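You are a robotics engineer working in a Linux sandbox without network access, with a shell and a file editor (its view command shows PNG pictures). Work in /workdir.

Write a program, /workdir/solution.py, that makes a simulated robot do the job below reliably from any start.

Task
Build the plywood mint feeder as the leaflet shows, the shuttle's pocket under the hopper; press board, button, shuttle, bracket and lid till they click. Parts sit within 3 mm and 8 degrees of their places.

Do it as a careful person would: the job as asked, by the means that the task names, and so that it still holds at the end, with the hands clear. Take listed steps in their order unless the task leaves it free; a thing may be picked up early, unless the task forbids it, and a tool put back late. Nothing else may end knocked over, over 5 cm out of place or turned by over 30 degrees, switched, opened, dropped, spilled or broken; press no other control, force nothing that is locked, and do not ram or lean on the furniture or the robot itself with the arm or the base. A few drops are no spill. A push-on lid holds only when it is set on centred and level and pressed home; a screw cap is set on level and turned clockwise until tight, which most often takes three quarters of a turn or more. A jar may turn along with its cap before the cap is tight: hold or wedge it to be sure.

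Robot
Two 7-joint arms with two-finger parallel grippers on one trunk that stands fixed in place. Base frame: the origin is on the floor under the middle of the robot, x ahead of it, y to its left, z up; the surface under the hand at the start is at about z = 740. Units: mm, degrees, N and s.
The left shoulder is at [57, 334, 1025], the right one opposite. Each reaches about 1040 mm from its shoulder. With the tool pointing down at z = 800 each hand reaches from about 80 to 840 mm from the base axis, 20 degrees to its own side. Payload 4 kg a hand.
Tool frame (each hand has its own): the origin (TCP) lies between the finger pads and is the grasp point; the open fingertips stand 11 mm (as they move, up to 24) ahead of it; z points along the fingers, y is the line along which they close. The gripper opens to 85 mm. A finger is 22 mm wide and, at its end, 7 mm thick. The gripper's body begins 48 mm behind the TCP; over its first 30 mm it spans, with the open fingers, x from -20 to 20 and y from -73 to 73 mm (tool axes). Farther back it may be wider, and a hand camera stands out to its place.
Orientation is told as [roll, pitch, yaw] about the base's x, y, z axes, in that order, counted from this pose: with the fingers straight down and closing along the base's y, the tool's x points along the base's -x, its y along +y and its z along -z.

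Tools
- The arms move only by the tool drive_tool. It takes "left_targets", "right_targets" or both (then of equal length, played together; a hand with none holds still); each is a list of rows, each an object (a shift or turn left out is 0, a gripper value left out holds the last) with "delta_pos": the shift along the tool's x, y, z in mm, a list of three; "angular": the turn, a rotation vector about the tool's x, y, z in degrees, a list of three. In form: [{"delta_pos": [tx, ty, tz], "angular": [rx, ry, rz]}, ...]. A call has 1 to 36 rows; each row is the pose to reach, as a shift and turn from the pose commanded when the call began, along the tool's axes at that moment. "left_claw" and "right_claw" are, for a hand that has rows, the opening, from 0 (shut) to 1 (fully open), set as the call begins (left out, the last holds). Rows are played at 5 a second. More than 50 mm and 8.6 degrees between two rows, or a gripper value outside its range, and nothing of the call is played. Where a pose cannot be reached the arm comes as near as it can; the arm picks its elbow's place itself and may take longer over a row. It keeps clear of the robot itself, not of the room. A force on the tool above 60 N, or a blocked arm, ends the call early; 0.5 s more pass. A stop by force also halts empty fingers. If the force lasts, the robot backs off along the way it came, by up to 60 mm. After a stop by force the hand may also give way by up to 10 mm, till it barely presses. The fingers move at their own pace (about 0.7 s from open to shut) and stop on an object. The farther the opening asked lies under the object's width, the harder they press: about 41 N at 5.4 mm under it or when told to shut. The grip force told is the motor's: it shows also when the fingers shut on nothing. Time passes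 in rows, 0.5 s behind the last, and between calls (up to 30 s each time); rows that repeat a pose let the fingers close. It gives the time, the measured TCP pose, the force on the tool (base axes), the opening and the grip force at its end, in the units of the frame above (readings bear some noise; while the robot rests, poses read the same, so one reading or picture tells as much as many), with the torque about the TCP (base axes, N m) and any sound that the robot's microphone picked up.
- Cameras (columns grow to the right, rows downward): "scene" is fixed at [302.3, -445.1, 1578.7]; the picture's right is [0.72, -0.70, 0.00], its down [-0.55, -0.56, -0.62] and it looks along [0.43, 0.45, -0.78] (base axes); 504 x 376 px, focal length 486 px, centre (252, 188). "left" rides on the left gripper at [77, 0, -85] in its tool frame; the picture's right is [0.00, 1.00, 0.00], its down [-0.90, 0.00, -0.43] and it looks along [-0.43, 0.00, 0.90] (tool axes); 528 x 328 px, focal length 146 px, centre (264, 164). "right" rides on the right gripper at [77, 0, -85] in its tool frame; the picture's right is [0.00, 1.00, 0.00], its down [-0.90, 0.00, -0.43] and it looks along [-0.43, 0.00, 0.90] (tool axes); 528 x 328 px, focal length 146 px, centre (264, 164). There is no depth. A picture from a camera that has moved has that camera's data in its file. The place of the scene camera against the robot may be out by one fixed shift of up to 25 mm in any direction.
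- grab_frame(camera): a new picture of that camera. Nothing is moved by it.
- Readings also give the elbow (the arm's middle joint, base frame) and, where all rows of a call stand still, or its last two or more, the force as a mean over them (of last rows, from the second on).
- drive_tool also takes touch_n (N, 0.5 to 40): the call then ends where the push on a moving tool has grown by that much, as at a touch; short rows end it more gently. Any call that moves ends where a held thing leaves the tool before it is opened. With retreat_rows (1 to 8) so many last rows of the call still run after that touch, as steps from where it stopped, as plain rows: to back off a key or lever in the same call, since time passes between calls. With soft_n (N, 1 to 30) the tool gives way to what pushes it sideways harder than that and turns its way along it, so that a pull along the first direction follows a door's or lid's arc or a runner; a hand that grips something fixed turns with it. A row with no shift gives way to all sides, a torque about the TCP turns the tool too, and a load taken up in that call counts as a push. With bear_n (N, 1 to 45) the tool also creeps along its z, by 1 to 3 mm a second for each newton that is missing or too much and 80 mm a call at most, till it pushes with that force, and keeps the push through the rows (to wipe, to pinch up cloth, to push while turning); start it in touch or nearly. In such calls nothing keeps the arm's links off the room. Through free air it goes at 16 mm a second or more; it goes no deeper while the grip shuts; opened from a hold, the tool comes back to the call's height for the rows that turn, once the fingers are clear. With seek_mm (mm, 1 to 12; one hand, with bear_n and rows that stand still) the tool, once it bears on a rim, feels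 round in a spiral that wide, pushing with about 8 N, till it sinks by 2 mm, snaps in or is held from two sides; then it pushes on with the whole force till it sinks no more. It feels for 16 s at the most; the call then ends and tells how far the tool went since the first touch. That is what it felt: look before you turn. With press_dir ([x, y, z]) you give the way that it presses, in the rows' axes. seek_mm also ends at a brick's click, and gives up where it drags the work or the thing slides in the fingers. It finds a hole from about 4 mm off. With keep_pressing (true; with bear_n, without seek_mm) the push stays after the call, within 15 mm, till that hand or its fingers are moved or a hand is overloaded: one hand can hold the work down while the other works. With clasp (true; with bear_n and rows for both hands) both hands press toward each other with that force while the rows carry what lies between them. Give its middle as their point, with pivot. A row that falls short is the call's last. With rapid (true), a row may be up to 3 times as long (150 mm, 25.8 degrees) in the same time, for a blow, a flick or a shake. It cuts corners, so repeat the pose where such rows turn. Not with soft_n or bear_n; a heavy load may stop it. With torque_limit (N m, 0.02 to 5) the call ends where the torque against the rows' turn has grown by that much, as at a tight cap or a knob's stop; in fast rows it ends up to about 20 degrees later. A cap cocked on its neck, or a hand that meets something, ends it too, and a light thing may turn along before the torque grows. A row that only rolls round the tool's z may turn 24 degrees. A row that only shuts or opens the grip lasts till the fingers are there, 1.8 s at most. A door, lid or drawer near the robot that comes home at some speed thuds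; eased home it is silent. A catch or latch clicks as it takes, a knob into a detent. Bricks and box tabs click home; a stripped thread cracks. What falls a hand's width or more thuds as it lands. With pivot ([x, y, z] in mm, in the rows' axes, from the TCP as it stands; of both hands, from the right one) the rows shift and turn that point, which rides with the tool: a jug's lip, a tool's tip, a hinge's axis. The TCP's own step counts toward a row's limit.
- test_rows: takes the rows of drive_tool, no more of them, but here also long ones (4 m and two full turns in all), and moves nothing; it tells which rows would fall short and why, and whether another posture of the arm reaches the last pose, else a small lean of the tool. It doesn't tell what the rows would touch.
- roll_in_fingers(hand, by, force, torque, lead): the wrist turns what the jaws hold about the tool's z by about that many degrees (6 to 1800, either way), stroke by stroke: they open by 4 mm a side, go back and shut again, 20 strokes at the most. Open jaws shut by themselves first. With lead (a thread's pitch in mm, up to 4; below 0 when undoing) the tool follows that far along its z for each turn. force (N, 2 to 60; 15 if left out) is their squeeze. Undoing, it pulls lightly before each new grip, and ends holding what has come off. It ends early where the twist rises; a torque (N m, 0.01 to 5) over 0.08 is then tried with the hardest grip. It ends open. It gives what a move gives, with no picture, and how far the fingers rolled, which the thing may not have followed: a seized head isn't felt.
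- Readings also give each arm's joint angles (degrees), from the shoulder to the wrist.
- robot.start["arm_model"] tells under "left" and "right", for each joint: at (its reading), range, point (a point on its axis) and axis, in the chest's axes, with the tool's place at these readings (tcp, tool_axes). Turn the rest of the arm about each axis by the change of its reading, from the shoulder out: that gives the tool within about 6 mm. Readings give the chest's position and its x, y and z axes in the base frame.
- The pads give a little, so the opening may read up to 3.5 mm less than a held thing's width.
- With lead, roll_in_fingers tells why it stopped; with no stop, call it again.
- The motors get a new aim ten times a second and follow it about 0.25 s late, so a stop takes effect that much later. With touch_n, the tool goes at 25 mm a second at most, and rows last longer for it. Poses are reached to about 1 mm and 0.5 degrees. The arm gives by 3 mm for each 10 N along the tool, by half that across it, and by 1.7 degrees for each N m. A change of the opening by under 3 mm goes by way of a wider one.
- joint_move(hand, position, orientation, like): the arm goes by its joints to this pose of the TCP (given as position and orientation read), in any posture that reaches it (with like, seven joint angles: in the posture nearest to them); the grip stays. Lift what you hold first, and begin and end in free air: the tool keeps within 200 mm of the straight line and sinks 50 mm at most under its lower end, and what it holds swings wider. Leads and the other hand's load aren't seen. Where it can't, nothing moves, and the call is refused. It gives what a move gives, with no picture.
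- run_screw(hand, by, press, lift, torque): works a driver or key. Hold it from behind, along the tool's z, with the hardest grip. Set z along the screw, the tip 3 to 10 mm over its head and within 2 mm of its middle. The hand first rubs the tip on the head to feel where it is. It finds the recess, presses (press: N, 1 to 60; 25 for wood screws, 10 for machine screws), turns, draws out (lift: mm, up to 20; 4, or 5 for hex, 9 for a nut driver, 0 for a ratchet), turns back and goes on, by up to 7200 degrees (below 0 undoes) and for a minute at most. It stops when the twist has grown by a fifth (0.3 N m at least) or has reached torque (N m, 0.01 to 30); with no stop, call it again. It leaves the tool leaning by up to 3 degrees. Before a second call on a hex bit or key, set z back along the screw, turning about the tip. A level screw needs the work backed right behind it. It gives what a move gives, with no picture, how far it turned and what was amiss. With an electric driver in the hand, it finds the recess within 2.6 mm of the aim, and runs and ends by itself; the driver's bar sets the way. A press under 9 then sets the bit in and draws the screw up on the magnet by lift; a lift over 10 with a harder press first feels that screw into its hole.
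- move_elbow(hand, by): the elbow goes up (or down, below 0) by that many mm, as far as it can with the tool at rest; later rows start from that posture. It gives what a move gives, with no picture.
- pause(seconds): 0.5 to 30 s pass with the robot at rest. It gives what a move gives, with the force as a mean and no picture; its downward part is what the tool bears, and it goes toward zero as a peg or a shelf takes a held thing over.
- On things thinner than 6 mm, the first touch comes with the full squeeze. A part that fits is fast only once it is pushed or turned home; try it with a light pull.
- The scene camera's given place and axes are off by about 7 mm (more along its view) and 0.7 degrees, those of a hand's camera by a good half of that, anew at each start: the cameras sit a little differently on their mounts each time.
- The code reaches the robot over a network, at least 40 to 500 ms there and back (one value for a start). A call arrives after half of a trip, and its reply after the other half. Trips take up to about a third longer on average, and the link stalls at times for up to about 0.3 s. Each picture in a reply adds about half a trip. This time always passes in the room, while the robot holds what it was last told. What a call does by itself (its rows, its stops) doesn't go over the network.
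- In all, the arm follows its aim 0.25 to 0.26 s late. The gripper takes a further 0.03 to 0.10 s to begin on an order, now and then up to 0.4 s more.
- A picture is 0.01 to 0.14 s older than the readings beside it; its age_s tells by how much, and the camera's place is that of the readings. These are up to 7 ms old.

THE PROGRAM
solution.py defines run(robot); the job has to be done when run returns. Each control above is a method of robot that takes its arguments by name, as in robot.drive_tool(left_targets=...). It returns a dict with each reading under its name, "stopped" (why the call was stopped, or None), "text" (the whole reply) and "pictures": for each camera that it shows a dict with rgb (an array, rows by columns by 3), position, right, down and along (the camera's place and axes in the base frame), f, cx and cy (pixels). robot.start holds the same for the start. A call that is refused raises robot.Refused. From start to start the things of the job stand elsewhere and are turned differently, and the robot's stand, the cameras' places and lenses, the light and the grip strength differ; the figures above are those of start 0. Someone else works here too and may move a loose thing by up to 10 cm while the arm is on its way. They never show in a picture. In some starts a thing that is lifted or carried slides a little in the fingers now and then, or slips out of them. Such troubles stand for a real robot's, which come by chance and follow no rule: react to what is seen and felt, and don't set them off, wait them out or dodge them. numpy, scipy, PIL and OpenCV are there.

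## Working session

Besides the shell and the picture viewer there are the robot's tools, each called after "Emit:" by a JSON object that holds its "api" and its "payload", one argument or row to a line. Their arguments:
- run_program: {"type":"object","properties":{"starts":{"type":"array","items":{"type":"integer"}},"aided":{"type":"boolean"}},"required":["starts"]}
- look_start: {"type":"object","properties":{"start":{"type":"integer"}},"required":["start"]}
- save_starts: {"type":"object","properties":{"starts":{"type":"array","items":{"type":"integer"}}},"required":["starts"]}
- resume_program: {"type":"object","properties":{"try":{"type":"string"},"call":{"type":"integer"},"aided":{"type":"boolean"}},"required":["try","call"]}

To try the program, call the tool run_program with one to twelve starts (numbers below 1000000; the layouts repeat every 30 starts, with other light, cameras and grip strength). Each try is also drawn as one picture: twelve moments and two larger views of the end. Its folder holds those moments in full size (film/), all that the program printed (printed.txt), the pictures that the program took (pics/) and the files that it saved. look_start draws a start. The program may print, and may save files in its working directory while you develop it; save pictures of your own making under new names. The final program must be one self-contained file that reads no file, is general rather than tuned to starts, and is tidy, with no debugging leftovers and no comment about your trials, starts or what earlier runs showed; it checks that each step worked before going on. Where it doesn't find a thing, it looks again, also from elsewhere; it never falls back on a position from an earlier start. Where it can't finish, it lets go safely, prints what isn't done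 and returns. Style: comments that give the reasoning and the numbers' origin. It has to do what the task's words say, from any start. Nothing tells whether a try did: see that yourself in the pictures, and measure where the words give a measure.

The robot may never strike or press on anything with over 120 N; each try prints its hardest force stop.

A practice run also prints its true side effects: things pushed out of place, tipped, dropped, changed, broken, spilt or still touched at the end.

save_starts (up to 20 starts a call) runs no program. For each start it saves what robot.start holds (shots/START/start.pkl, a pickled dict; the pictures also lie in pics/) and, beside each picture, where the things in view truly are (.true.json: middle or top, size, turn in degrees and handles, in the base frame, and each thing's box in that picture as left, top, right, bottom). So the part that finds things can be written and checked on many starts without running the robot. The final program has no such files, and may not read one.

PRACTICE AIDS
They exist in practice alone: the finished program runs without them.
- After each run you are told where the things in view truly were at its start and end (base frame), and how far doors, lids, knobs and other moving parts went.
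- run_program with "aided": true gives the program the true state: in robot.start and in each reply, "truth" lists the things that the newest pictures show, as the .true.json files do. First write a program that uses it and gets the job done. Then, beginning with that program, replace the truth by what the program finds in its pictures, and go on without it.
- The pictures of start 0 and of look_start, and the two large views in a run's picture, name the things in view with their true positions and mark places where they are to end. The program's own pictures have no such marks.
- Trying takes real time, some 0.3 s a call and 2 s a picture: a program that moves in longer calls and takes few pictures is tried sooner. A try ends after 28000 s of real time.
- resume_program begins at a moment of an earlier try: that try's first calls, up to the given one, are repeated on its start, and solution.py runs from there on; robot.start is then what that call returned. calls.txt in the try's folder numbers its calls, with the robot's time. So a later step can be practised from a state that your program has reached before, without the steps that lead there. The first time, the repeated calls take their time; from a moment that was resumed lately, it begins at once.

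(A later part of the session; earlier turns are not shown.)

Emit:
{"api": "run_program", "payload": {
  "starts": [31,91,65,67,68,69,70,71,72,73,74,76],
  "aided": true
}}

```text
start 31: the program ran to its end; ended at 805 s after 359 calls; force stops 0; side effects: none; picture: runs/028_start31/film.png
truly, at the start (base frame, mm): feeder base middle [569.0, -86.0, 769.0], turned -84.0 degrees; micro servo middle [726.0, -34.0, 757.0], turned 125.0 degrees; catch cup middle [397.0, -78.0, 755.0], turned 73.0 degrees; feeder wall middle [600.0, 195.0, 783.0], turned -90.0 degrees; feeder wall middle [600.0, 140.0, 783.0], turned -90.0 degrees; feeder deck middle [605.0, -398.0, 758.0], turned 97.0 degrees; hopper tube middle [747.0, 37.0, 782.0], turned 40.0 degrees; feeder controller board middle [613.0, 74.0, 745.0], turned -28.0 degrees; feed button middle [744.0, -96.0, 751.0], turned -95.0 degrees; mint shuttle middle [737.0, -174.0, 749.0], turned 37.0 degrees; hopper bracket middle [563.0, -258.0, 748.0], turned 175.0 degrees; hopper lid middle [442.0, -298.0, 746.0], turned 83.0 degrees
truly, at the end (base frame, mm): feeder base middle [500.0, -21.0, 769.0], turned -60.0 degrees; catch cup middle [503.0, 16.0, 770.0], turned 118.0 degrees; feeder wall middle [492.0, 62.0, 783.0], turned -60.0 degrees; feeder wall middle [568.0, -70.0, 783.0], turned -60.0 degrees; feeder deck middle [530.0, -4.0, 820.0], turned -60.0 degrees; hopper tube middle [537.0, -25.0, 870.0], turned 27.0 degrees; feeder controller board middle [450.0, -6.0, 764.0], turned -60.0 degrees; feed button middle [495.0, -84.0, 768.0], turned -36.0 degrees; mint shuttle middle [552.0, -14.0, 829.0], turned -59.0 degrees; hopper bracket middle [544.0, -36.0, 829.0], turned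 -60.0 degrees; hopper lid middle [537.0, -25.0, 910.0], turned 116.0 degrees
Trying again: the cup is not where it was.
The feeder is built.

start 91: the program ran to its end; ended at 691 s after 349 calls; force stops 0; side effects: none; picture: runs/028_start91/film.png
truly, at the start (base frame, mm): feeder base middle [569.0, -86.0, 769.0], turned -84.0 degrees; micro servo middle [726.0, -34.0, 757.0], turned 125.0 degrees; catch cup middle [397.0, -78.0, 755.0], turned 73.0 degrees; feeder wall middle [600.0, 195.0, 783.0], turned -90.0 degrees; feeder wall middle [600.0, 140.0, 783.0], turned -90.0 degrees; feeder deck middle [605.0, -398.0, 758.0], turned 97.0 degrees; hopper tube middle [747.0, 37.0, 782.0], turned 40.0 degrees; feeder controller board middle [613.0, 74.0, 745.0], turned -28.0 degrees; feed button middle [744.0, -96.0, 751.0], turned -95.0 degrees; mint shuttle middle [737.0, -174.0, 749.0], turned 37.0 degrees; hopper bracket middle [563.0, -258.0, 748.0], turned 175.0 degrees; hopper lid middle [442.0, -298.0, 746.0], turned 83.0 degrees
truly, at the end (base frame, mm): feeder base middle [500.0, -20.0, 769.0], turned -60.0 degrees; catch cup middle [504.0, 17.0, 770.0], turned 89.0 degrees; feeder wall middle [492.0, 62.0, 783.0], turned -60.0 degrees; feeder wall middle [568.0, -69.0, 783.0], turned -60.0 degrees; feeder deck middle [530.0, -4.0, 820.0], turned -60.0 degrees; hopper tube middle [537.0, -25.0, 870.0], turned 25.0 degrees; feeder controller board middle [450.0, -5.0, 764.0], turned -60.0 degrees; feed button middle [495.0, -84.0, 768.0], turned -125.0 degrees; mint shuttle middle [552.0, -14.0, 829.0], turned -60.0 degrees; hopper bracket middle [544.0, -36.0, 829.0], turned -60.0 degrees; hopper lid middle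 [537.0, -25.0, 910.0], turned 80.0 degrees
The feeder is built.

start 65: the program ran to its end; ended at 763 s after 355 calls; force stops 0; side effects: none; picture: runs/028_start65/film.png
truly, at the start (base frame, mm): feeder base middle [405.0, -81.0, 769.0], turned -172.0 degrees; micro servo middle [657.0, 149.0, 757.0], turned 91.0 degrees; catch cup middle [533.0, 77.0, 755.0], turned 63.0 degrees; feeder wall middle [600.0, 195.0, 783.0], turned -90.0 degrees; feeder wall middle [600.0, 140.0, 783.0], turned -90.0 degrees; feeder deck middle [633.0, -84.0, 747.0], turned -1.0 degrees; hopper tube middle [758.0, -370.0, 782.0], turned 25.0 degrees; feeder controller board middle [383.0, 86.0, 745.0], turned -127.0 degrees; feed button middle [642.0, -224.0, 751.0], turned 133.0 degrees; mint shuttle middle [394.0, -377.0, 749.0], turned -20.0 degrees; hopper bracket middle [472.0, -238.0, 748.0], turned 38.0 degrees; hopper lid middle [332.0, -258.0, 746.0], turned -5.0 degrees
truly, at the end (base frame, mm): feeder base middle [331.0, -66.0, 769.0], turned -171.0 degrees; micro servo middle [334.0, -119.0, 807.0], turned -171.0 degrees; catch cup middle [366.0, -83.0, 770.0], turned 42.0 degrees; feeder wall middle [412.0, -87.0, 783.0], turned -171.0 degrees; feeder wall middle [262.0, -111.0, 783.0], turned -171.0 degrees; feeder deck middle [337.0, -99.0, 820.0], turned -171.0 degrees; hopper tube middle [315.0, -97.0, 870.0], turned 124.0 degrees; feeder controller board middle [364.0, -24.0, 764.0], turned -171.0 degrees; feed button middle [274.0, -38.0, 768.0], turned 172.0 degrees; mint shuttle middle [319.0, -116.0, 829.0], turned -171.0 degrees; hopper bracket middle [301.0, -100.0, 829.0], turned -170.0 degrees; hopper lid middle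 [315.0, -97.0, 910.0], turned 21.0 degrees
Trying again: the base is not where it was.
Trying again: the part left the fingers.
The feeder is built.

start 67: the program ran to its end; ended at 601 s after 304 calls; force stops 0; side effects: none; picture: runs/028_start67/film.png
truly, at the start (base frame, mm): feeder base middle [578.0, 0.0, 769.0], turned -79.0 degrees; micro servo middle [581.0, 181.0, 757.0], turned 133.0 degrees; catch cup middle [730.0, 64.0, 755.0], turned -21.0 degrees; feeder wall middle [600.0, 295.0, 783.0], turned -90.0 degrees; feeder wall middle [600.0, 240.0, 783.0], turned -90.0 degrees; feeder deck middle [580.0, -255.0, 759.0], turned -90.0 degrees; hopper tube middle [440.0, 9.0, 782.0], turned -38.0 degrees; feeder controller board middle [401.0, 118.0, 745.0], turned -169.0 degrees; feed button middle [755.0, -79.0, 751.0], turned -62.0 degrees; mint shuttle middle [450.0, -275.0, 749.0], turned 177.0 degrees; hopper bracket middle [646.0, -232.0, 750.0], turned 103.0 degrees; hopper lid middle [731.0, -159.0, 746.0], turned 95.0 degrees; feeder leaflet middle [895.0, -15.0, 873.0], turned -88.0 degrees
truly, at the end (base frame, mm): feeder base middle [578.0, 1.0, 769.0], turned -79.0 degrees; feeder wall middle [627.0, -66.0, 783.0], turned -79.0 degrees; feeder wall middle [597.0, 83.0, 783.0], turned -79.0 degrees; feeder deck middle [612.0, 8.0, 820.0], turned -79.0 degrees; yellow banana plug middle [442.0, -695.0, 746.0], turned -90.0 degrees
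Trying again: the part left the fingers.
The feeder is built.

start 68: the program ran to its end; ended at 698 s after 295 calls; force stops 0; side effects: none; picture: runs/028_start68/film.png
truly, at the start (base frame, mm): feeder base middle [657.0, -7.0, 769.0], turned 26.0 degrees; micro servo middle [396.0, -119.0, 757.0], turned -129.0 degrees; catch cup middle [695.0, 146.0, 755.0], turned -73.0 degrees; feeder wall middle [600.0, 345.0, 783.0], turned -90.0 degrees; feeder wall middle [600.0, 290.0, 783.0], turned -90.0 degrees; feeder deck middle [582.0, -280.0, 756.0], turned -91.0 degrees; hopper tube middle [479.0, -1.0, 782.0], turned -7.0 degrees; feeder controller board middle [481.0, 261.0, 745.0], turned 39.0 degrees; feed button middle [578.0, 154.0, 751.0], turned 112.0 degrees; mint shuttle middle [700.0, -263.0, 749.0], turned 15.0 degrees; hopper bracket middle [304.0, -161.0, 748.0], turned -36.0 degrees; hopper lid middle [459.0, 98.0, 746.0], turned 49.0 degrees
truly, at the end (base frame, mm): feeder base middle [360.0, 140.0, 769.0], turned -120.0 degrees; feeder wall middle [352.0, 57.0, 783.0], turned -120.0 degrees; feeder wall middle [428.0, 189.0, 783.0], turned -120.0 degrees; feeder deck middle [390.0, 123.0, 820.0], turned -120.0 degrees; hopper tube middle [376.0, 106.0, 870.0], turned -6.0 degrees; feeder controller board middle [348.0, 192.0, 764.0], turned -120.0 degrees; feed button middle [303.0, 113.0, 768.0], turned 52.0 degrees; mint shuttle middle [392.0, 99.0, 829.0], turned -119.0 degrees; hopper bracket middle [369.0, 95.0, 829.0], turned -120.0 degrees; hopper lid middle [376.0, 106.0, 910.0], turned 64.0 degrees; yellow banana plug middle [442.0, -645.0, 746.0], turned -90.0 degrees
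The feeder is built.

start 69: the program ran to its end; ended at 936 s after 404 calls; force stops 0; side effects: none; picture: runs/028_start69/film.png
truly, at the start (base frame, mm): feeder base middle [589.0, -98.0, 769.0], turned -96.0 degrees; micro servo middle [589.0, 57.0, 757.0], turned 100.0 degrees; catch cup middle [392.0, -20.0, 755.0], turned -151.0 degrees; feeder wall middle [650.0, 195.0, 783.0], turned -90.0 degrees; feeder wall middle [650.0, 140.0, 783.0], turned -90.0 degrees; feeder deck middle [618.0, -395.0, 759.0], turned -89.0 degrees; hopper tube middle [647.0, 50.0, 782.0], turned -87.0 degrees; feeder controller board middle [770.0, 10.0, 745.0], turned -6.0 degrees; feed button middle [673.0, -245.0, 751.0], turned 178.0 degrees; mint shuttle middle [845.0, -474.0, 749.0], turned -17.0 degrees; hopper bracket middle [472.0, -258.0, 748.0], turned -24.0 degrees; hopper lid middle [726.0, -308.0, 746.0], turned -30.0 degrees
truly, at the end (base frame, mm): feeder base middle [441.0, -141.0, 769.0], turned 180.0 degrees; micro servo middle [436.0, -194.0, 807.0], turned 180.0 degrees; catch cup middle [472.0, -163.0, 770.0], turned -165.0 degrees; feeder wall middle [517.0, -175.0, 783.0], turned 180.0 degrees; feeder wall middle [365.0, -175.0, 783.0], turned 180.0 degrees; feeder deck middle [441.0, -175.0, 820.0], turned 180.0 degrees; hopper tube middle [419.0, -171.0, 870.0], turned -55.0 degrees; feeder controller board middle [480.0, -105.0, 764.0], turned 180.0 degrees; mint shuttle middle [421.0, -189.0, 829.0], turned -179.0 degrees; hopper bracket middle [406.0, -171.0, 829.0], turned 179.0 degrees
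Trying again: the base is not where it was.
Trying again: the part left the fingers.
Trying again: the board is not where it was.
Trying again: the servo is not where it was.
All parts are in their places, but not every click was heard.

start 70: the program ran to its end; ended at 704 s after 340 calls; force stops 0; side effects: none; picture: runs/028_start70/film.png
truly, at the start (base frame, mm): feeder base middle [759.0, -35.0, 769.0], turned 89.0 degrees; micro servo middle [623.0, 95.0, 757.0], turned 173.0 degrees; catch cup middle [747.0, 310.0, 755.0], turned 137.0 degrees; feeder wall middle [700.0, 245.0, 783.0], turned -90.0 degrees; feeder wall middle [700.0, 190.0, 783.0], turned -90.0 degrees; feeder deck middle [684.0, -345.0, 759.0], turned 99.0 degrees; hopper tube middle [526.0, -210.0, 782.0], turned -81.0 degrees; feeder controller board middle [603.0, -131.0, 745.0], turned -130.0 degrees; feed button middle [511.0, -149.0, 751.0], turned 112.0 degrees; mint shuttle middle [593.0, -305.0, 749.0], turned 6.0 degrees; hopper bracket middle [731.0, -185.0, 748.0], turned -77.0 degrees; hopper lid middle [655.0, 148.0, 746.0], turned -10.0 degrees
truly, at the end (base frame, mm): feeder base middle [479.0, -2.0, 769.0], turned 90.0 degrees; feeder deck middle [446.0, -3.0, 820.0], turned 90.0 degrees; hopper tube middle [450.0, 19.0, 870.0], turned -47.0 degrees; feeder controller board middle [515.0, -41.0, 764.0], turned 91.0 degrees; mint shuttle middle [431.0, 17.0, 829.0], turned 90.0 degrees; hopper bracket middle [450.0, 32.0, 829.0], turned 90.0 degrees; yellow banana plug middle [542.0, -745.0, 746.0], turned -90.0 degrees
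Trying again: the lid is not where it was.
The feeder is built.

start 71: the program ran to its end; ended at 661 s after 369 calls; force stops 0; side effects: none; picture: runs/028_start71/film.png
truly, at the start (base frame, mm): feeder base middle [691.0, -45.0, 769.0], turned -166.0 degrees; micro servo middle [543.0, 112.0, 757.0], turned 18.0 degrees; catch cup middle [710.0, -197.0, 755.0], turned 154.0 degrees; feeder wall middle [650.0, 245.0, 783.0], turned -90.0 degrees; feeder wall middle [650.0, 190.0, 783.0], turned -90.0 degrees; feeder deck middle [626.0, -411.0, 754.0], turned -70.0 degrees; hopper tube middle [400.0, -264.0, 782.0], turned 47.0 degrees; feeder controller board middle [756.0, 165.0, 745.0], turned -125.0 degrees; feed button middle [638.0, -179.0, 751.0], turned 102.0 degrees; mint shuttle middle [458.0, -49.0, 749.0], turned -56.0 degrees; hopper bracket middle [478.0, -343.0, 748.0], turned 114.0 degrees; hopper lid middle [798.0, -281.0, 746.0], turned 78.0 degrees
truly, at the end (base frame, mm): feeder base middle [379.0, 41.0, 769.0], turned -150.0 degrees; feeder wall middle [330.0, -25.0, 783.0], turned -150.0 degrees; feeder deck middle [396.0, 12.0, 820.0], turned -150.0 degrees; hopper tube middle [375.0, 5.0, 870.0], turned 74.0 degrees; feeder controller board middle [395.0, 92.0, 764.0], turned -150.0 degrees; feed button middle [316.0, 47.0, 768.0], turned 147.0 degrees; mint shuttle middle [385.0, -9.0, 829.0], turned -153.0 degrees; hopper bracket middle [363.0, -1.0, 829.0], turned -150.0 degrees; hopper lid middle [375.0, 5.0, 910.0], turned 148.0 degrees; yellow banana plug middle [492.0, -745.0, 746.0], turned -90.0 degrees
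Trying again: a part has popped out.
The feeder is built.

start 72: the program ran to its end; ended at 736 s after 359 calls; force stops 0; side effects: none; picture: runs/028_start72/film.png
truly, at the start (base frame, mm): feeder base middle [500.0, -164.0, 769.0], turned 43.0 degrees; micro servo middle [593.0, 22.0, 757.0], turned 67.0 degrees; catch cup middle [611.0, 246.0, 755.0], turned 47.0 degrees; feeder wall middle [600.0, 145.0, 783.0], turned -90.0 degrees; feeder wall middle [600.0, 90.0, 783.0], turned -90.0 degrees; feeder deck middle [591.0, -452.0, 759.0], turned 104.0 degrees; hopper tube middle [533.0, 9.0, 782.0], turned -101.0 degrees; feeder controller board middle [504.0, 157.0, 745.0], turned -87.0 degrees; feed button middle [658.0, -44.0, 751.0], turned 128.0 degrees; mint shuttle middle [416.0, -413.0, 749.0], turned -39.0 degrees; hopper bracket middle [700.0, -443.0, 748.0], turned -11.0 degrees; hopper lid middle [659.0, -111.0, 746.0], turned 164.0 degrees
truly, at the end (base frame, mm): 
Trying again: the part left the fingers.
Trying again: the part left the fingers.
The feeder is built.

start 73: the program ran to its end; ended at 757 s after 388 calls; force stops 0; side effects: none; picture: runs/028_start73/film.png
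truly, at the start (base frame, mm): feeder base middle [588.0, 163.0, 769.0], turned 91.0 degrees; micro servo middle [720.0, 195.0, 757.0], turned 58.0 degrees; catch cup middle [346.0, -16.0, 755.0], turned 58.0 degrees; feeder wall middle [600.0, 345.0, 783.0], turned -90.0 degrees; feeder wall middle [600.0, 290.0, 783.0], turned -90.0 degrees; feeder deck middle [614.0, -241.0, 756.0], turned 95.0 degrees; hopper tube middle [379.0, -240.0, 782.0], turned 74.0 degrees; feeder controller board middle [429.0, 157.0, 745.0], turned -19.0 degrees; feed button middle [779.0, -251.0, 751.0], turned -115.0 degrees; mint shuttle middle [499.0, -207.0, 749.0], turned -123.0 degrees; hopper bracket middle [726.0, 59.0, 748.0], turned -129.0 degrees; hopper lid middle [458.0, 14.0, 746.0], turned 138.0 degrees
truly, at the end (base frame, mm): feeder base middle [580.0, -1.0, 769.0], turned 90.0 degrees; feeder wall middle [547.0, 75.0, 783.0], turned -90.0 degrees; feeder wall middle [545.0, -77.0, 783.0], turned -90.0 degrees; feeder deck middle [546.0, -1.0, 820.0], turned 90.0 degrees; hopper tube middle [551.0, 21.0, 870.0], turned 29.0 degrees; feeder controller board middle [615.0, -40.0, 764.0], turned 90.0 degrees; feed button middle [616.0, 51.0, 768.0], turned -85.0 degrees; mint shuttle middle [532.0, 19.0, 829.0], turned 89.0 degrees; hopper bracket middle [551.0, 34.0, 829.0], turned 90.0 degrees; hopper lid middle [551.0, 21.0, 910.0], turned 153.0 degrees; yellow banana plug middle [442.0, -645.0, 746.0], turned -90.0 degrees
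Trying again: the part left the fingers.
Trying again: stopped in row 3 (right hand): the held thing left the tool; the commanded pose is now the measured one.
Trying again: a part has popped out.
The feeder is built.

start 74: the program ran to its end; ended at 641 s after 347 calls; force stops 0; side effects: none; picture: runs/028_start74/film.png
truly, at the start (base frame, mm): feeder base middle [712.0, -134.0, 769.0], turned 13.0 degrees; micro servo middle [503.0, 11.0, 757.0], turned 166.0 degrees; catch cup middle [694.0, 6.0, 755.0], turned -164.0 degrees; feeder wall middle [700.0, 195.0, 783.0], turned -90.0 degrees; feeder wall middle [700.0, 140.0, 783.0], turned -90.0 degrees; feeder deck middle [479.0, -166.0, 747.0], turned 167.0 degrees; hopper tube middle [847.0, -254.0, 782.0], turned -8.0 degrees; feeder controller board middle [455.0, 88.0, 745.0], turned 89.0 degrees; feed button middle [603.0, -462.0, 751.0], turned -71.0 degrees; mint shuttle middle [604.0, -344.0, 749.0], turned -63.0 degrees; hopper bracket middle [756.0, -462.0, 748.0], turned 126.0 degrees; hopper lid middle [460.0, -302.0, 746.0], turned 152.0 degrees
truly, at the end (base frame, mm): feeder base middle [380.0, -1.0, 769.0], turned 90.0 degrees
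The feeder is built.

start 76: the program ran to its end; ended at 902 s after 403 calls; force stops 0; side effects: none; picture: runs/028_start76/film.png
truly, at the start (base frame, mm): feeder base middle [638.0, 63.0, 769.0], turned 161.0 degrees; micro servo middle [659.0, 252.0, 757.0], turned 119.0 degrees; catch cup middle [380.0, 207.0, 755.0], turned 96.0 degrees; feeder wall middle [600.0, 295.0, 783.0], turned -90.0 degrees; feeder wall middle [600.0, 240.0, 783.0], turned -90.0 degrees; feeder deck middle [677.0, -338.0, 751.0], turned -118.0 degrees; hopper tube middle [483.0, 74.0, 782.0], turned -94.0 degrees; feeder controller board middle [429.0, 291.0, 745.0], turned -94.0 degrees; feed button middle [439.0, 9.0, 751.0], turned 11.0 degrees; mint shuttle middle [407.0, -325.0, 749.0], turned 172.0 degrees; hopper bracket middle [417.0, -218.0, 748.0], turned 57.0 degrees; hopper lid middle [742.0, -178.0, 746.0], turned 112.0 degrees
truly, at the end (base frame, mm): feeder base middle [522.0, -80.0, 769.0], turned -150.0 degrees; catch cup middle [560.0, -83.0, 770.0], turned 80.0 degrees; feeder wall middle [605.0, -71.0, 783.0], turned -150.0 degrees; feeder wall middle [473.0, -147.0, 783.0], turned -150.0 degrees; feeder deck middle [539.0, -108.0, 820.0], turned -150.0 degrees; hopper tube middle [518.0, -116.0, 870.0], turned -110.0 degrees; feeder controller board middle [537.0, -29.0, 764.0], turned -150.0 degrees; feed button middle [459.0, -74.0, 768.0], turned -3.0 degrees; mint shuttle middle [529.0, -131.0, 829.0], turned -149.0 degrees; hopper bracket middle [506.0, -122.0, 829.0], turned -149.0 degrees; hopper lid middle [518.0, -116.0, 910.0], turned 127.0 degrees; yellow banana plug middle [442.0, -695.0, 746.0], turned -90.0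 degrees
Trying again: the button is not where it was.
Trying again: the part left the fingers.
Trying again: the part left the fingers.
Trying again: stopped in row 1 (right hand): the held thing left the tool; the commanded pose is now the measured one.
The feeder is built.
```

```bash
cd /workdir; python3 dev/ev.py 028 2>&1 | cut -c1-260; grep -v "FINAL\|inspect\|found\|   base\|grip \|settled" runs/028_start69/log.txt | cut -c1-200 | head -100
```

```text
== 31 ok !the cup is not where it was! f:cup 0.77 e1 t0/0; take cup 0/0 p0.0; down 23; f:deck 0.90 e1 t0/0; take deck 0/0 p0.0;
== 65 ok !the base is not where it was! f:base 0.74 e1 t0/0; take button 0/0 p0.0; 
  [396] slip f:deck 0.78 e1 t17/17; take deck 3/15 p5.4; down 0; take deck 15/15 p0.0;
== 67 ok 
  [362] slip f:shuttle 0.86 e0 t0/0; take shuttle 15/15 p0.0;
== 68 ok 
== 69 ok !the base is not where it was! 
  [181] slip f:base 0.53 e1 t8/8; f:board 0.59 e1 t8/9; take base 0/8 p0.0; !the board is not where it was! f:board 0.62 e1 t0/2; take button 0/0 p0.0; !the servo is not where it was! f:servo 0.53 e0 t0/0; take servo 15/15 p0.0;
== 70 ok !the lid is not where it was! f:lid 0.81 e1 t0/0; take lid 15/15 p0.0;
== 71 ok !a part has popped out! down 0; take lid 0/0 p0.0;
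== 72 ok 
  [383] slip f:deck 0.94 e1 t0/0; take deck 15/15 p0.0; 
  [502] slip f:bracket 0.65 e1 t8/9; take bracket 15/6 p0.0;
== 73 ok down 0; take deck 15/15 p0.0; 
  [417] slip 
  [418] slip f:shuttle 0.86 e1 t0/0; take shuttle 15/15 p0.0; !a part has popped out! down 0; take lid 0/0 p0.0;
== 74 ok down 0; take tube 0/0 p0.0;
== 76 ok !the button is not where it was! f:button 0.77 e1 t0/0; take button 0/0 p0.0; 
  [522] slip f:deck 0.93 e1 t0/0; take deck 0/0 p1.5; 
  [647] slip 
  [648] slip f:bracket 0.53 e2 t8/6; take bracket 0/8 p0.0;
== 91 ok down 23; f:deck 0.94 e1 t0/0; take deck 0/0 p0.0;
[118/43] confirm base [0.71] moved [0.1 0. ] False <T [ 0.7 -0.  -0.5] y-0 t0/0>
(v1)[123/46] take base right tilt 0/0 pinch 0.0 w 18 cost 0.7 off [-0.2  0.8 -0. ]
(v3)[133/53] set down base lean 0 off [-0.1 -0.1  0.1] force [-0.7 -0.3 -0.3]
[136/56] confirm base [0.65] moved [0.2 0.1] False <T [ 0.3 -0.8 -0.5] y-0 t0/0>
(v4)[150/61] confirm board [0.74, 0.62] moved [0.4 0.1] False <T [-0.  -0.7  0. ] y-0 t0/0>
(v5)[155/64] take board left tilt 15/15 pinch 0.0 w 54 cost 1.6 off [ 0.  -0.3  0.1]
[168/72]     reply left {} F [ 0.1 -0.5  2.6] {'heard': 'snap'} 
[175/76]   5 N: [-0.2 -0.3  7.4] [ 0.   0.2 -0.1] F [-3.7  1.1  4.4] o 54.0 
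[178/79] TROUBLE the base is not where it was
[181/80]     reply left {} F [-1.   0.5  0.3] {'stopped': 'stopped in row 6 (left hand): the held thing left the tool; the commanded pose is now the measured one', 'stopped in row 6 (left hand)': 'the
[181/80] TROUBLE the part left the fingers
[208/91] find again base 0.53 (array([515.5, -31.7, 749.4]), -92, 8) <T [-0.3 -0.4 -0.6] y0 t8/8>
(v9)(v10)(v11)[233/98] find again board 0.59 (array([478.8,   7.8, 762. ]), -92, 9) <T [-0.  -0.6  1.1] y0 t8/9>
(v12)(v13)(v14)[267/100] confirm base [0.66, 0.55] moved [0.8 0.3] False <T [-0.2 -0.9 -0.9] y0 t8/8>
(v15)[274/104] take base right tilt 0/8 pinch 0.0 w 18 cost 1.2 off [ 0.2 -0.5 -0.3]
(v17)[286/111] set down base lean 0 off [ 0.9 -1.1  0.7] force [-0.7  0.2 -2.1]
[289/114] confirm base [0.61, 0.48] moved [1.  0.3] False <T [ 0.  -0.2 -0.5] y0 t0/0>
(v19)(v20)(v21)[332/126] confirm board [0.0, 0.0, -0.12] moved [4.1 1.7] False <T [   5.1 -113.7   -2.9] y-89 t0/9>
(v22)[332/126] TROUBLE the board is not where it was
[353/135] find again board 0.62 (array([ 478.5, -105.1,  758.5]), 180, 2) <T [-0.2  0.2  0.5] y0 t0/2>
(v23)(v24)(v25)[402/143] prod board right 4 N [ 0.6  0.1 -3.1] [ 0.3 -1.   3.7] 
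[405/144] prod board right 10 N [ 0.7  0.1 -3.3] [-3.  -1.2  9.3] 
[408/145] prod board right 16 N [ 0.7  0.1 -3.5] [-4.1 -2.4 14.8] 
[418/150] prod board right 4 N [ 0.5  0.1 -2.9] [-1.2 -1.   4.3] 
[421/151] prod board right 10 N [ 0.5  0.1 -3.2] [-3.  -1.   9.8] 
[423/152] prod board right 16 N [ 0.6  0.1 -3.3] [-4.6 -2.2 16.6] 
[425/153]     miss right [-0.7  0.2 -8.2] 0.0 {}
[433/156] confirm button [0.71] moved [0.5 0. ] False <T [-0.1 -0.5 -0.5] y0 t0/0>
(v26)[436/158] take button right tilt 0/0 pinch 0.0 w 31 cost 1.7 off [-0.3 -0.4  1.1]
[452/167]   5 N: [ 0.3 -0.2  1. ] [-0.1 -0.1  0. ] F [-0.4 -1.4  4.6] o 29.9 {'heard': 'snap'} 
[458/173]   seated button 0.75 misfit 0.23 [ 0.2 -0.2  0.5] [ 0.8 -1.6  1.4] <T [-0.  -0.6  1. ] y0 t0/2> <T [-0.  -1.   1.5] y0 t0/0>
(v29)(v30)[467/175] confirm cup [0.83] moved [0.5 0. ] False <T [-0.1 -0.1 -0. ] y0 t0/0>
(v31)[471/177] take cup right tilt 0/0 pinch 0.0 w 45 cost 0.7 off [ 0.2 -0.5 -0.4]
[485/185]   5 N: [ 0.8  0.4 -0.3] [-0.1 -0.  -0.1] F [ 0.3 -0.8  3.8] o 44.9 
[491/191]   seated cup 0.57 misfit 0.09 [ 0.2 -0.1  0.1] [-0.4  0.3  0.7] <T [-0.1 -0.8 -0.1] y0 t0/1> <T [ 0.1 -0.9  0. ] y0 t0/0>
(v34)(v35)[496/193] confirm servo [0.26, 0.2] moved [ 2.5 10.5] True <T [ 3.2 -0.2 -0. ] y16 t0/0>
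(v36)[496/193] TROUBLE the servo is not where it was
[522/203] find again servo 0.53 (array([594.4,  58.3, 740. ]), 106, 0) <T [-0.4 -0.3 -0. ] y0 t0/0>
(v37)(v38)(v39)[550/206] confirm servo [0.76, 0.62, 0.69] moved [0.2 0.6] False <T [-0.5 -0.5  0. ] y-0 t0/0>
(v40)[555/209] take servo left tilt 15/15 pinch 0.0 w 12 cost 1.8 off [-0.7 -0.8 -0.2]
[568/216]   5 N: [0.  0.7 1.2] [0.2 0.1 0.1] F [-1.3  0.6  5.4] o 12.3 
[575/222]   seated servo 0.43 misfit 0.17 [ 0.1 -0.2  0.4] [-0.7  0.7 -0.4] <T [-0.4 -0.2  0.6] y0 t0/1> <T [-0.7 -0.3  1. ] y0 t0/0>
(v43)(v44)[580/224] confirm wall [0.77] moved [0.4 0.3] False <T [-0.2 -0.6 -0.4] y0 t0/0>
(v45)[584/226] take wall left tilt 0/0 pinch 0.0 w 6 cost 0.7 off [0.3 0.5 0.6]
[606/240]   5 N: [ 0.1 -0.4  0.5] [-0.1  0.1 -0. ] F [0.6 0.  4.1] o 6.0 
[613/246]   seated wall 0.73 misfit 0.32 [0.2 0.1 0.9] [ 0.  -0.1 -0.1] <T [ 0.1 -0.4 -0.9] y0 t0/0> <T [ 0.3 -0.3  0. ] y-0 t0/0>
(v48)(v49)[618/248] confirm wall [0.72] moved [0.4 0.8] False <T [-0.1 -0.5 -0.7] y-0 t0/1>
(v50)[622/250] take wall left tilt 0/1 pinch 0.0 w 6 cost 0.7 off [-0.5 -0.2  0.6]
[640/261]   5 N: [-0.2 -0.1  0.7] [ 0.3  0.3 -0.2] F [-1.2  1.4  5.7] o 5.8 
[647/267]   seated wall 0.72 misfit 0.23 [-0.5 -0.   0.7] [0.  0.5 0.1] <T [ 0.2 -0.  -0.7] y0 t0/0> <T [ 0.1 -0.1  0. ] y0 t0/0>
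(v53)(v54)[661/272] confirm deck [0.88, 0.7] moved [0.4 0.7] False <T [ 0.1 -0.6  0.1] y0 t0/0>
(v55)[664/274] take deck right tilt 0/0 pinch 0.0 w 58 cost 0.7 off [-0.6  0.4 -0.6]
[681/284]   5 N: [-1.1  0.3 -0.2] [ 0.1  0.2 -0.1] F [0.6 0.6 4.3] o 57.9 
[688/290]   seated deck 0.76 misfit 0.17 [-0.3 -0.4  0.1] [ 0.3 -0.1 -0.2] <T [-0.  -1.1 -0.1] y0 t0/0> <T [ 0.3 -0.7  0. ] y-0 t0/0>
(v58)(v59)[697/293] confirm shuttle [0.59] moved [0.8 0.7] False <T [0.4 1.  0.2] y0 t0/0>
(v60)[701/295] take shuttle right tilt 15/15 pinch 0.0 w 15 cost 1.8 off [-0.2 -0.7  0.6]
[720/306]   5 N: [-0.4  0.5 -0.7] [0.1 0.2 0.3] F [-1.  -0.5  5.4] o 14.6 {'heard': 'snap'} 
[727/312]   seated shuttle 0.68 misfit 0.39 [-0.6 -0.2  1.1] [0.4 0.1 0.7] <T [-0.2 -1.3 -0.5] y0 t0/0> <T [ 0.3 -1.2  0.6] y1 t0/0>
(v63)(v64)[736/315] confirm bracket [0.54] moved [0.6 0.9] False <T [0.1 0.4 0.9] y0 t8/10>
(v65)[741/317] take bracket right tilt 0/10 pinch 0.0 w 34 cost 4.7 off [-0.7 -0.6  0.8]
[757/325]   5 N: [-0.2 -0.  -0.6] [-0.2  0.3 -0.1] F [ 0.1 -0.5  6.5] o 33.9 {'heard': 'snap'} 
[764/331]   seated bracket 0.50 misfit 0.22 [-0.2 -0.6 -0.4] [-0.7 -0.3 -0.1] <T [ 0.4 -1.2 -0.1] y0 t0/1> <T [ 0.7 -0.7 -0.5] y0 t0/0>
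(v68)(v69)[774/333] confirm tube [0.72] moved [0.5 0. ] False <T [ 0.6 -0.5 -0.5] y0 t0/0>
(v70)[779/336] take tube right tilt 15/15 pinch 0.0 w 28 cost 0.9 off [ 0.9 -0.5 -0.5]
[794/343]   lowered: [-0.4 -0.3  2.8] [-0.2  0.3  0.1] F [-0.4  0.1 -0.6] o 27.0 
[799/348]   seated tube 0.46 misfit 0.30 [-0.2  1.4 -0.6] [ 1.1 -0.2  0.9] <T [ 1.1 -1.4  0.6] y0 t0/1> <T [ 0.5 -1.   0. ] y0 t0/0>
(v73)(v74)[808/351] confirm lid [0.84] moved [0.5 0. ] False <T [ 0.4 -0.   0.1] y0 t0/0>
(v75)[812/353] take lid right tilt 0/0 pinch 0.0 w 34 cost 1.2 off [ 0.4  0.9 -0.7]
[826/361]   lowered: [ 0.4 -0.3  2.1] [-0.2 -0.  -0.1] F [ 0.  -0.1 -0.6] o 33.2 
[832/366]   seated lid 0.85 misfit 0.51 [ 0.2 -0.   1.5] [-1.5 -2.   0.2] <T [ 0.3 -0.2  0.1] y0 t0/2> <T [ 0.2 -0.1  1.6] y0 t0/0>
(v78)(v79)[854/372] prod board left 4 N [-0.2  0.5 -1. ] [-0.7  1.6  3.1] 
[856/373] prod board left 10 N [-0.2  0.5 -1.2] [-3.1  4.1  9.3] 
[859/374] prod board left 16 N [-0.1  0.5 -1.3] [-5.7  5.4 16.8] 
[860/375]     miss left [ 1.  -0.1 -9.7] 0.4 {}
[872/379] brace left [ 0.2 -0.7 -0.7] [ 0.4 -1.7 -1. ] [-0.8  0.3 12.4] 
[885/384] prod lid right 4 N [ 1.  -0.   0.7] [0.5 0.5 4.1] 
[888/385] prod lid right 10 N [ 0.8  0.1 -0.6] [-1.5  0.2  8.2] {'heard': 'snap'} 
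[898/389]     miss left [-1.4  0.5 -7.8] 0.8 {}
```

```bash
cd /workdir; sed -n '/take board/,/find again base/p' runs/028_start69/log.txt | cut -c1-260; sed -n '64,82p' runs/028_start69/calls.txt | cut -c1-250; python3 - <<'E'
import cv2,numpy as np,glob
ims=[cv2.imread(glob.glob(f'runs/028_start69/v{n:03d}_*.jpg')[0]) for n in (6,7,8,9)]
cv2.imwrite('/tmp/a.png',cv2.resize(np.vstack([np.hstack(ims[:2]),np.hstack(ims[2:])]),None,fx=.75,fy=.75,interpolation=cv2.INTER_AREA))
E
```

```text
(v5)[155/64] take board left tilt 15/15 pinch 0.0 w 54 cost 1.6 off [ 0.  -0.3  0.1]
[157/66]   grip taken board o 54.0 f 35.4 0.42 | 0.60 [-0.7  0.6  0. ] [0.1 0.3 0.1] <T [-0.6  0.9 -0.3] y-0 t0/0>
(v6)[164/70]   grip hover board o 54.0 f 35.4 0.39 | 0.47 [-0.  -0.   2.1] [-0. -0.  0.] | 0.48 [-0.1  0.   2. ] [-0.   1.3  0. ] <T [0.3 1.3 0.9] y-0 t2/0>
(v7)[164/70]   base 0.71 shift [ 0.6 -0.1] turn -0.04 <T [-0.3 -0.7 -0.5] y-0 t0/0>
[168/72]     reply left {} F [ 0.1 -0.5  2.6] {'heard': 'snap'} 
[171/75]   settled: [-0.2 -0.4  7.4] [-0.   0.2  0. ] F [-2.5  1.1  1.3] o 54.0 
[175/76]   5 N: [-0.2 -0.3  7.4] [ 0.   0.2 -0.1] F [-3.7  1.1  4.4] o 54.0 
[178/79]   grip hover board o 54.0 f 33.4 0.18 | *0.27 [-0.  -0.   3.6] [-0. -0.  0.] | 0.51 [-1.8 -0.   8.2] [-0.  -6.5  0. ] <T [-1.5  1.3  7.3] y-0 t6/0>
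(v8)[178/79]   base 0.27 shift [-0.1  1.4] turn 0.88 <T [ 0.8 -2.   8.5] y-1 t6/0>
[178/79] TROUBLE the base is not where it was
[181/80]     reply left {} F [-1.   0.5  0.3] {'stopped': 'stopped in row 6 (left hand): the held thing left the tool; the commanded pose is now the measured one', 'stopped in row 6 (left hand)': 'the held thing left the tool; the commanded pose is now the mea
[181/80] TROUBLE the part left the fingers
[208/91] find again base 0.53 (array([515.5, -31.7, 749.4]), -92, 8) <T [-0.3 -0.4 -0.6] y0 t8/8>
64 154.9 s drive_tool
65 156.7 s drive_tool
66 156.9 s grab_frame
67 158.6 s drive_tool
68 163.3 s drive_tool
69 164.2 s drive_tool
70 164.4 s grab_frame
71 166.6 s drive_tool
72 167.7 s drive_tool
73 168.8 s drive_tool
74 169.9 s drive_tool
75 171.0 s drive_tool
76 174.7 s drive_tool
77 176.1 s drive_tool
78 177.8 s drive_tool
79 178.0 s grab_frame
80 181.0 s drive_tool
81 182.3 s drive_tool
82 183.6 s drive_tool
```

View /tmp/a.png

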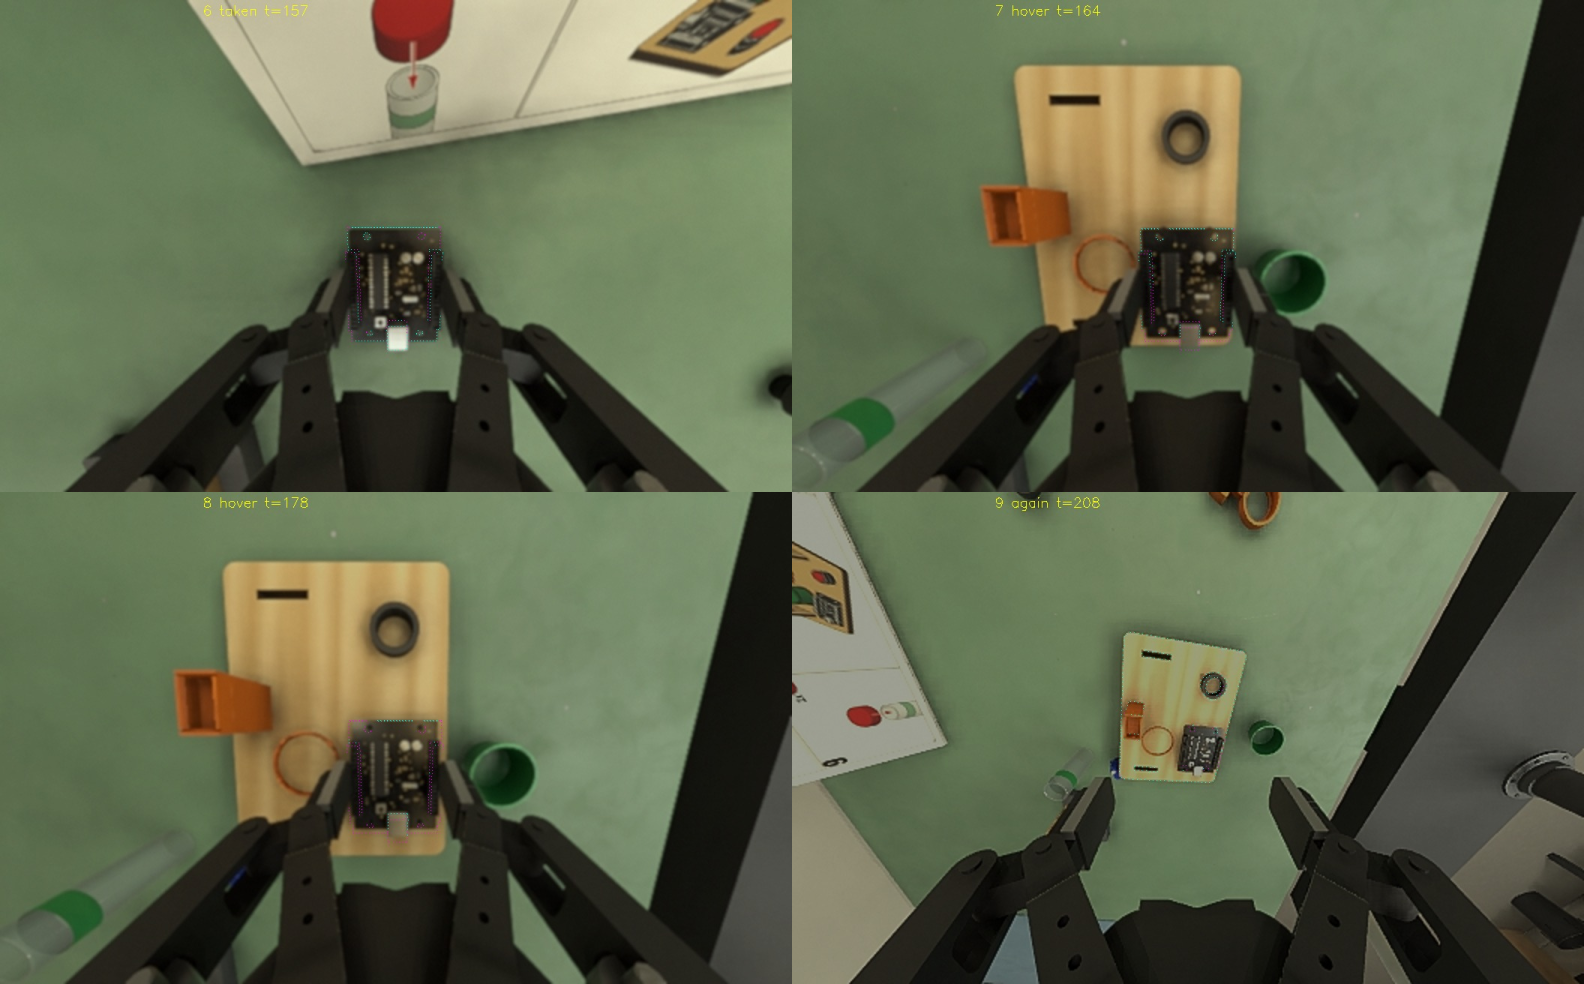

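```bash
cd /workdir; for s in 71 73; do sed -n '/take tube/,$p' runs/028_start$s/log.txt | grep -v "FINAL\|inspect\|confirm\|miss " | cut -c1-175 | head -30; echo; done; grep -h "lowered" runs/02[5-8]*/log.txt | cut -c1-75 | awk '{ $1=""; print }' | grep -v " [123]\.[0-9]*\]\| [123]\. \]" | head -30
```

```text
(v50)[468/266] take tube right tilt 15/15 pinch 0.0 w 28 cost 0.8 off [-0.4 -0.4 -0.1]
[469/268]   grip taken tube o 27.2 f 8.4 0.73 | 1.07 [0.4 0.2 0.1] [-0.5 -0.5 -0.7] <T [ 0.4  0.7 -0.4] y0 t0/0>
(v51)[475/271]   grip hover tube o 27.2 f 8.9 0.55 | 0.55 [ 0. -0. -0.] [ 0. -0. -0.] | 0.55 [ 0. -0. -0.] [ 0. -0. -0.] <T [ 1.3 -0.   0.3] y0 t0/0>
(v52)[475/271]   base 0.87 shift [0.4 0. ] turn -0.02 <T [-0.2 -0.2 -0.5] y0 t0/0>
[481/277]   settled: [-0.3 -0.  16.3] [ 0.2 -0.1 -0.4] F [-0.1 -0.3  0. ] o 27.2 
[486/278]   lowered: [ 1.  -0.8  3.8] [ 0.2 -0.1 -0.3] F [-1.3 -0.4  0.3] o 27.2 
[491/283]   base 0.83 shift [-0.1 -0. ] turn 0.05 <T [-0.1 -0.2 -0.5] y0 t0/0>
[491/283]   seated tube 0.74 misfit 0.20 [-0.7  0.4  0.4] [0.7 0.3 1. ] <T [ 0.2 -0.6 -0.4] y0 t0/1> <T [-0.1 -0.9  0. ] y0 t0/0>
(v55)[501/288] take lid right tilt 15/15 pinch 0.0 w 34 cost 1.2 off [-0.9  0.   0.7]
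[503/290]   grip taken lid o 33.4 f 9.7 0.44 | 0.66 [ 0.7 -0.2  0.1] [ 0.   2.9 -0.5] <T [ 0.5 -0.3  0.4] y0 t0/0>
(v56)[510/294]   grip hover lid o 33.4 f 9.5 0.70 | 0.70 [-0.   0.   0.1] [ 0. -0.  0.] | 0.70 [-0.   0.   0.1] [ 0. -0.  0.] <T [-0.1  0.   0.9] y0 t0/0>
(v57)[510/294]   base 0.87 shift [-0.3  0.6] turn 0.02 <T [ 0.3 -0.8 -0.5] y0 t0/0>
[513/296]   settled: [ 0.4  0.1 11.9] [ 0.1  0.1 -0.1] F [ 0.3  0.1 -0.1] o 33.4 
[516/297]     reply right {'touch_n': 2} F [ 0.1 -0.3 -0.5] {'stopped': "stopped in row 9 (right hand): the force on the tool changed by as much as was asked; the commanded po
[516/297]   lowered: [ 1.2 -0.7  7.5] [ 0.  -0.1 -0.1] F [ 0.1 -0.3 -0.5] o 33.4 {'stopped': "stopped in row 9 (right hand): the force on the tool changed by as much as was as
[516/297] TROUBLE a part has popped out
[521/300]   grip hover lid o 33.4 f 10.6 0.66 | 0.67 [-0.  0.  0.] [-0. -0. -0.] | 0.67 [-0.  0.  0.] [-0. -0. -0.] <T [0.8 0.6 0.5] y0 t4/0>
(v58)[527/303] set down lid lean 0 off [ 1.2  0.2 -0.8] force [-0.8  1.5  4.3]
(v59)[548/313] prod bracket left 4 N [ 0.4 -0.7 -0.8] [-0.8 -0.1  4.4] {'heard': 'snap'} 
(v60)[570/323] take lid right tilt 0/0 pinch 0.0 w 34 cost 0.9 off [-0.9  0.2  0.6]
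[571/325]   grip taken lid o 32.6 f 6.8 0.42 | 0.69 [ 0.9 -0.1 -0. ] [-0.5  1.5 -0.1] <T [ 1.  -0.   0.3] y0 t0/0>
(v61)[577/328]   grip hover lid o 32.6 f 7.4 0.49 | 0.49 [-0.   0.   0.2] [-0. -0.  0.] | 0.49 [-0.   0.   0.2] [-0. -0.  0.] <T [ 0.4 -0.3  0.4] y0 t0/0>
(v62)[577/328]   base 0.87 shift [ 0.3 -0.5] turn -0.02 <T [ 0.  -0.3 -0.5] y0 t0/0>
[582/333]   settled: [-0.2 -0.1 13.4] [-0.2  0.3  0.1] F [ 0.  -0.3  0.4] o 32.6 
[586/334]   lowered: [ 0.4 -1.2  4. ] [-0.2  0.3  0.1] F [-0.4 -0.8 -0.1] o 32.6 
[590/339]   base 0.84 shift [-0.2  0. ] turn -0.09 <T [ 0.2 -0.3 -0.5] y0 t0/0>
[590/339]   seated lid 0.66 misfit 0.43 [-0.8 -0.3  0.9] [-3.2 -0.8 -0.1] <T [ 0.5 -0.2  0.7] y0 t0/3> <T [ 0.3 -1.   1.6] y0 t0/0>
(v63)(v64)[604/344] brace right [-0.2  0.7 -0.7] [ 0.6  0.7 -0.9] [-0.8 -1.3 12.6] 
[615/349] prod lid left 4 N [ 0.3 -0.9  0.5] [-0.8  0.1  3.8] 
[617/350] prod lid left 10 N [ 0.7 -0.8 -0.8] [-0.5  0.1  9.5] {'heard': 'snap'} 

(v59)[558/290] take tube right tilt 15/15 pinch 0.0 w 28 cost 0.8 off [0.3 0.7 0.1]
[559/292]   grip taken tube o 28.0 f 10.8 0.86 | 1.03 [0.1 0.1 0.1] [-0.4 -0.7  0.5] <T [ 0.1 -0.6 -0.3] y0 t0/0>
(v60)[565/295]   grip hover tube o 28.0 f 10.6 0.72 | 0.72 [-0.  -0.   0.1] [ 0.  0. -0.] | 0.72 [-0.  -0.   0.1] [ 0.  0. -0.] <T [0.1 0.  0. ] y0 t0/0>
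(v61)[565/295]   base 0.82 shift [ 0.9 -0.1] turn 0.20 <T [ 0.  -0.2 -0.5] y0 t0/0>
[572/301]   settled: [ 0.1 -0.2 17.2] [ 0.1  0.1 -0.1] F [-0.8  1.1 -0.3] o 28.0 
[576/302]   lowered: [ 1.  -0.   2.8] [ 0.1  0.1 -0.1] F [-0.4 -0.2 -0.5] o 28.0 
[582/307]   base 0.88 shift [-0.2 -0. ] turn -0.12 <T [ 0.3 -0.2 -0.5] y0 t0/0>
[582/307]   seated tube 0.68 misfit 0.37 [-1.   1.7  0.6] [1.1 0.9 0.7] <T [-0.1 -0.8 -0.6] y0 t0/1> <T [ 0.3 -0.   0. ] y0 t0/0>
(v64)[605/316] take lid left tilt 0/0 pinch 0.0 w 34 cost 0.9 off [ 0.3  0.1 -0.4]
[606/318]   grip taken lid o 33.7 f 10.6 0.62 | 0.70 [ 0.6 -0.1  0. ] [0.5 0.7 0.1] <T [-0.7 -0.3  0.1] y0 t0/0>
(v65)[612/321]   grip hover lid o 33.7 f 11.0 0.73 | 0.74 [-0.   0.   0.3] [ 0.  0. -0.] | 0.74 [-0.   0.   0.3] [ 0.  0. -0.] <T [-0.4 -0.  -0.5] y0 t0/0>
(v66)[612/321]   base 0.84 shift [-0.8  0.2] turn -0.11 <T [ 1.  -0.4 -0.5] y0 t0/0>
[616/324]   settled: [-0.2 -0.3 12.8] [-0.  -0.3 -0.2] F [ 0.   0.4 -1. ] o 33.7 
[618/325]     reply left {'touch_n': 2} F [ 0.7  0.3 -0.3] {'stopped': "stopped in row 9 (left hand): the force on the tool changed by as much as was asked; the commanded pose
[618/325]   lowered: [-0.   0.5  7.9] [ 0.1 -0.2 -0.2] F [ 0.7  0.3 -0.3] o 33.7 {'stopped': "stopped in row 9 (left hand): the force on the tool changed by as much as was ask
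[618/325] TROUBLE a part has popped out
[624/328]   grip hover lid o 33.7 f 10.2 0.70 | 0.73 [ 0.   0.  -0.3] [-0. -0.  0.] | 0.73 [ 0.   0.  -0.3] [-0. -0.  0.] <T [-0.8 -0.5 -0.1] y0 t2/0>
(v67)[628/330] set down lid lean 0 off [-0.5 -0.3 -0.6] force [-0.8  0.   4.3]
(v68)[647/338] prod bracket left 4 N [ 0.6  0.1 -0.6] [-1.   0.2  4.5] {'heard': 'snap'} 
(v69)[666/346] take lid left tilt 0/0 pinch 0.0 w 34 cost 0.9 off [-0.9  0.2 -0.2]
[667/348]   grip taken lid o 33.6 f 11.1 0.73 | 0.74 [ 0.3 -0.1 -0. ] [0.4 0.4 0.4] <T [-0.9  0.1 -0.2] y0 t0/0>
(v70)[672/351]   grip hover lid o 33.6 f 11.3 0.70 | 0.73 [-0.   0.   0.4] [-0. -0. -0.] | 0.73 [-0.   0.   0.4] [-0. -0. -0.] <T [-0.1 -1.1 -0.2] y0 t0/0>
(v71)[672/351]   base 0.85 shift [0.  0.2] turn 0.07 <T [ 1.  -0.6 -0.5] y0 t0/0>
[675/353]   settled: [-0.2  0.4 13.1] [-0.  -0.   0.1] F [0.5 0.4 0.4] o 33.6 
[679/354]   lowered: [ 0.4 -0.5  2.7] [-0.  -0.   0.1] F [0.3 0.4 0.9] o 33.6 
[683/359]   base 0.82 shift [-0.1 -0. ] turn 0.03 <T [ 1.2 -0.6 -0.5] y0 t0/0>
[683/359]   seated lid 0.79 misfit 0.43 [ 1.  -0.3  0.7] [-0.8  0.  -1.5] <T [ 0.1 -0.4  0.9] y0 t0/1> <T [ 1.2 -0.4  1.6] y0 t0/0>
(v72)(v73)[698/363] brace left [-0.2 -0.7 -0.7] [ 0.3 -1.  -1. ] [-2.   1.1 11.2] 
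[708/367] prod lid right 4 N [-0.9  0.7  0.8] [-0.5 -0.4  3.6] 
[711/368] prod lid right 10 N [-0.4  0.8 -0.6] [-1.7 -1.8  9.1] {'heard': 'snap'} 

 lowered: [-0.1 -0.9 4.4] [ 0.1 0.2 -0.1] F [0.2 0.2 0.6] o 27
 lowered: [0.7 0.5 4.5] [-0.3 0.2 0.2] F [ 0.3 -1.1 0.1] o 26
 lowered: [ 0.5 0. 12. ] [ 0. -0.1 -0.2] F [-0.4 -1.2 -0.7] o
 lowered: [-0.5 -0.5 10.9] [-0.1 0.2 0.2] F [-0.8 0.4 0.2] o
 lowered: [ 4.6 1.7 12.8] [ 0.2 0.5 -0. ] F [0.1 0.1 0.4] o 26
 lowered: [-1.7 -0.7 23.2] [ 0.1 0.1 -0.2] F [-0.8 0.3 -0.3] o
 lowered: [ 1.1 1.3 21.8] [-0.2 -0.4 0.3] F [-0.7 -0.6 -0.2] o
 lowered: [-1.2 1.4 22. ] [ 0.1 0.1 -0.1] F [ 0. -0.1 0.7] o
 lowered: [ 1.2 -2. 21.8] [ 0.1 0.1 -0.2] F [-0.2 0.2 0.4] o
 lowered: [-0.1 -0.2 14.9] [-0. -0. 0.2] F [-0.8 -0.7 0.7] o
 lowered: [ 0.9 -0.5 14.6] [-0. -0. -0.3] F [-0.6 -0.4 0.1] o
 lowered: [ 1.5 0.3 14.4] [-0. -0. 0.2] F [-0.3 -0.1 -0.2] o
 lowered: [-0.2 0.9 7.5] [ 0. -0. -0.2] F [0. 0.2 0.6] o 33
 lowered: [-0.4 -0.2 7. ] [ 0.2 -0.1 0.4] F [ 0.5 -0.2 -0.3] o
 lowered: [ 0.9 -2.3 12.4] [-0.5 -0.2 -0.1] F [0.1 0.3 0.8] o 27
 lowered: [-0.2 0.8 7.6] [0.4 0.1 0. ] F [-0.4 0.2 0.7] o 33
 lowered: [ 1.2 -0.7 7.5] [ 0. -0.1 -0.1] F [ 0.1 -0.3 -0.5] o
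 lowered: [ 0.4 -1.2 4. ] [-0.2 0.3 0.1] F [-0.4 -0.8 -0.1] o
 lowered: [-0. 0.5 7.9] [ 0.1 -0.2 -0.2] F [ 0.7 0.3 -0.3] o
 lowered: [0.2 0.1 4.6] [-0.1 -0.2 0.3] F [ 0. 0.1 -0.1] o 27
```

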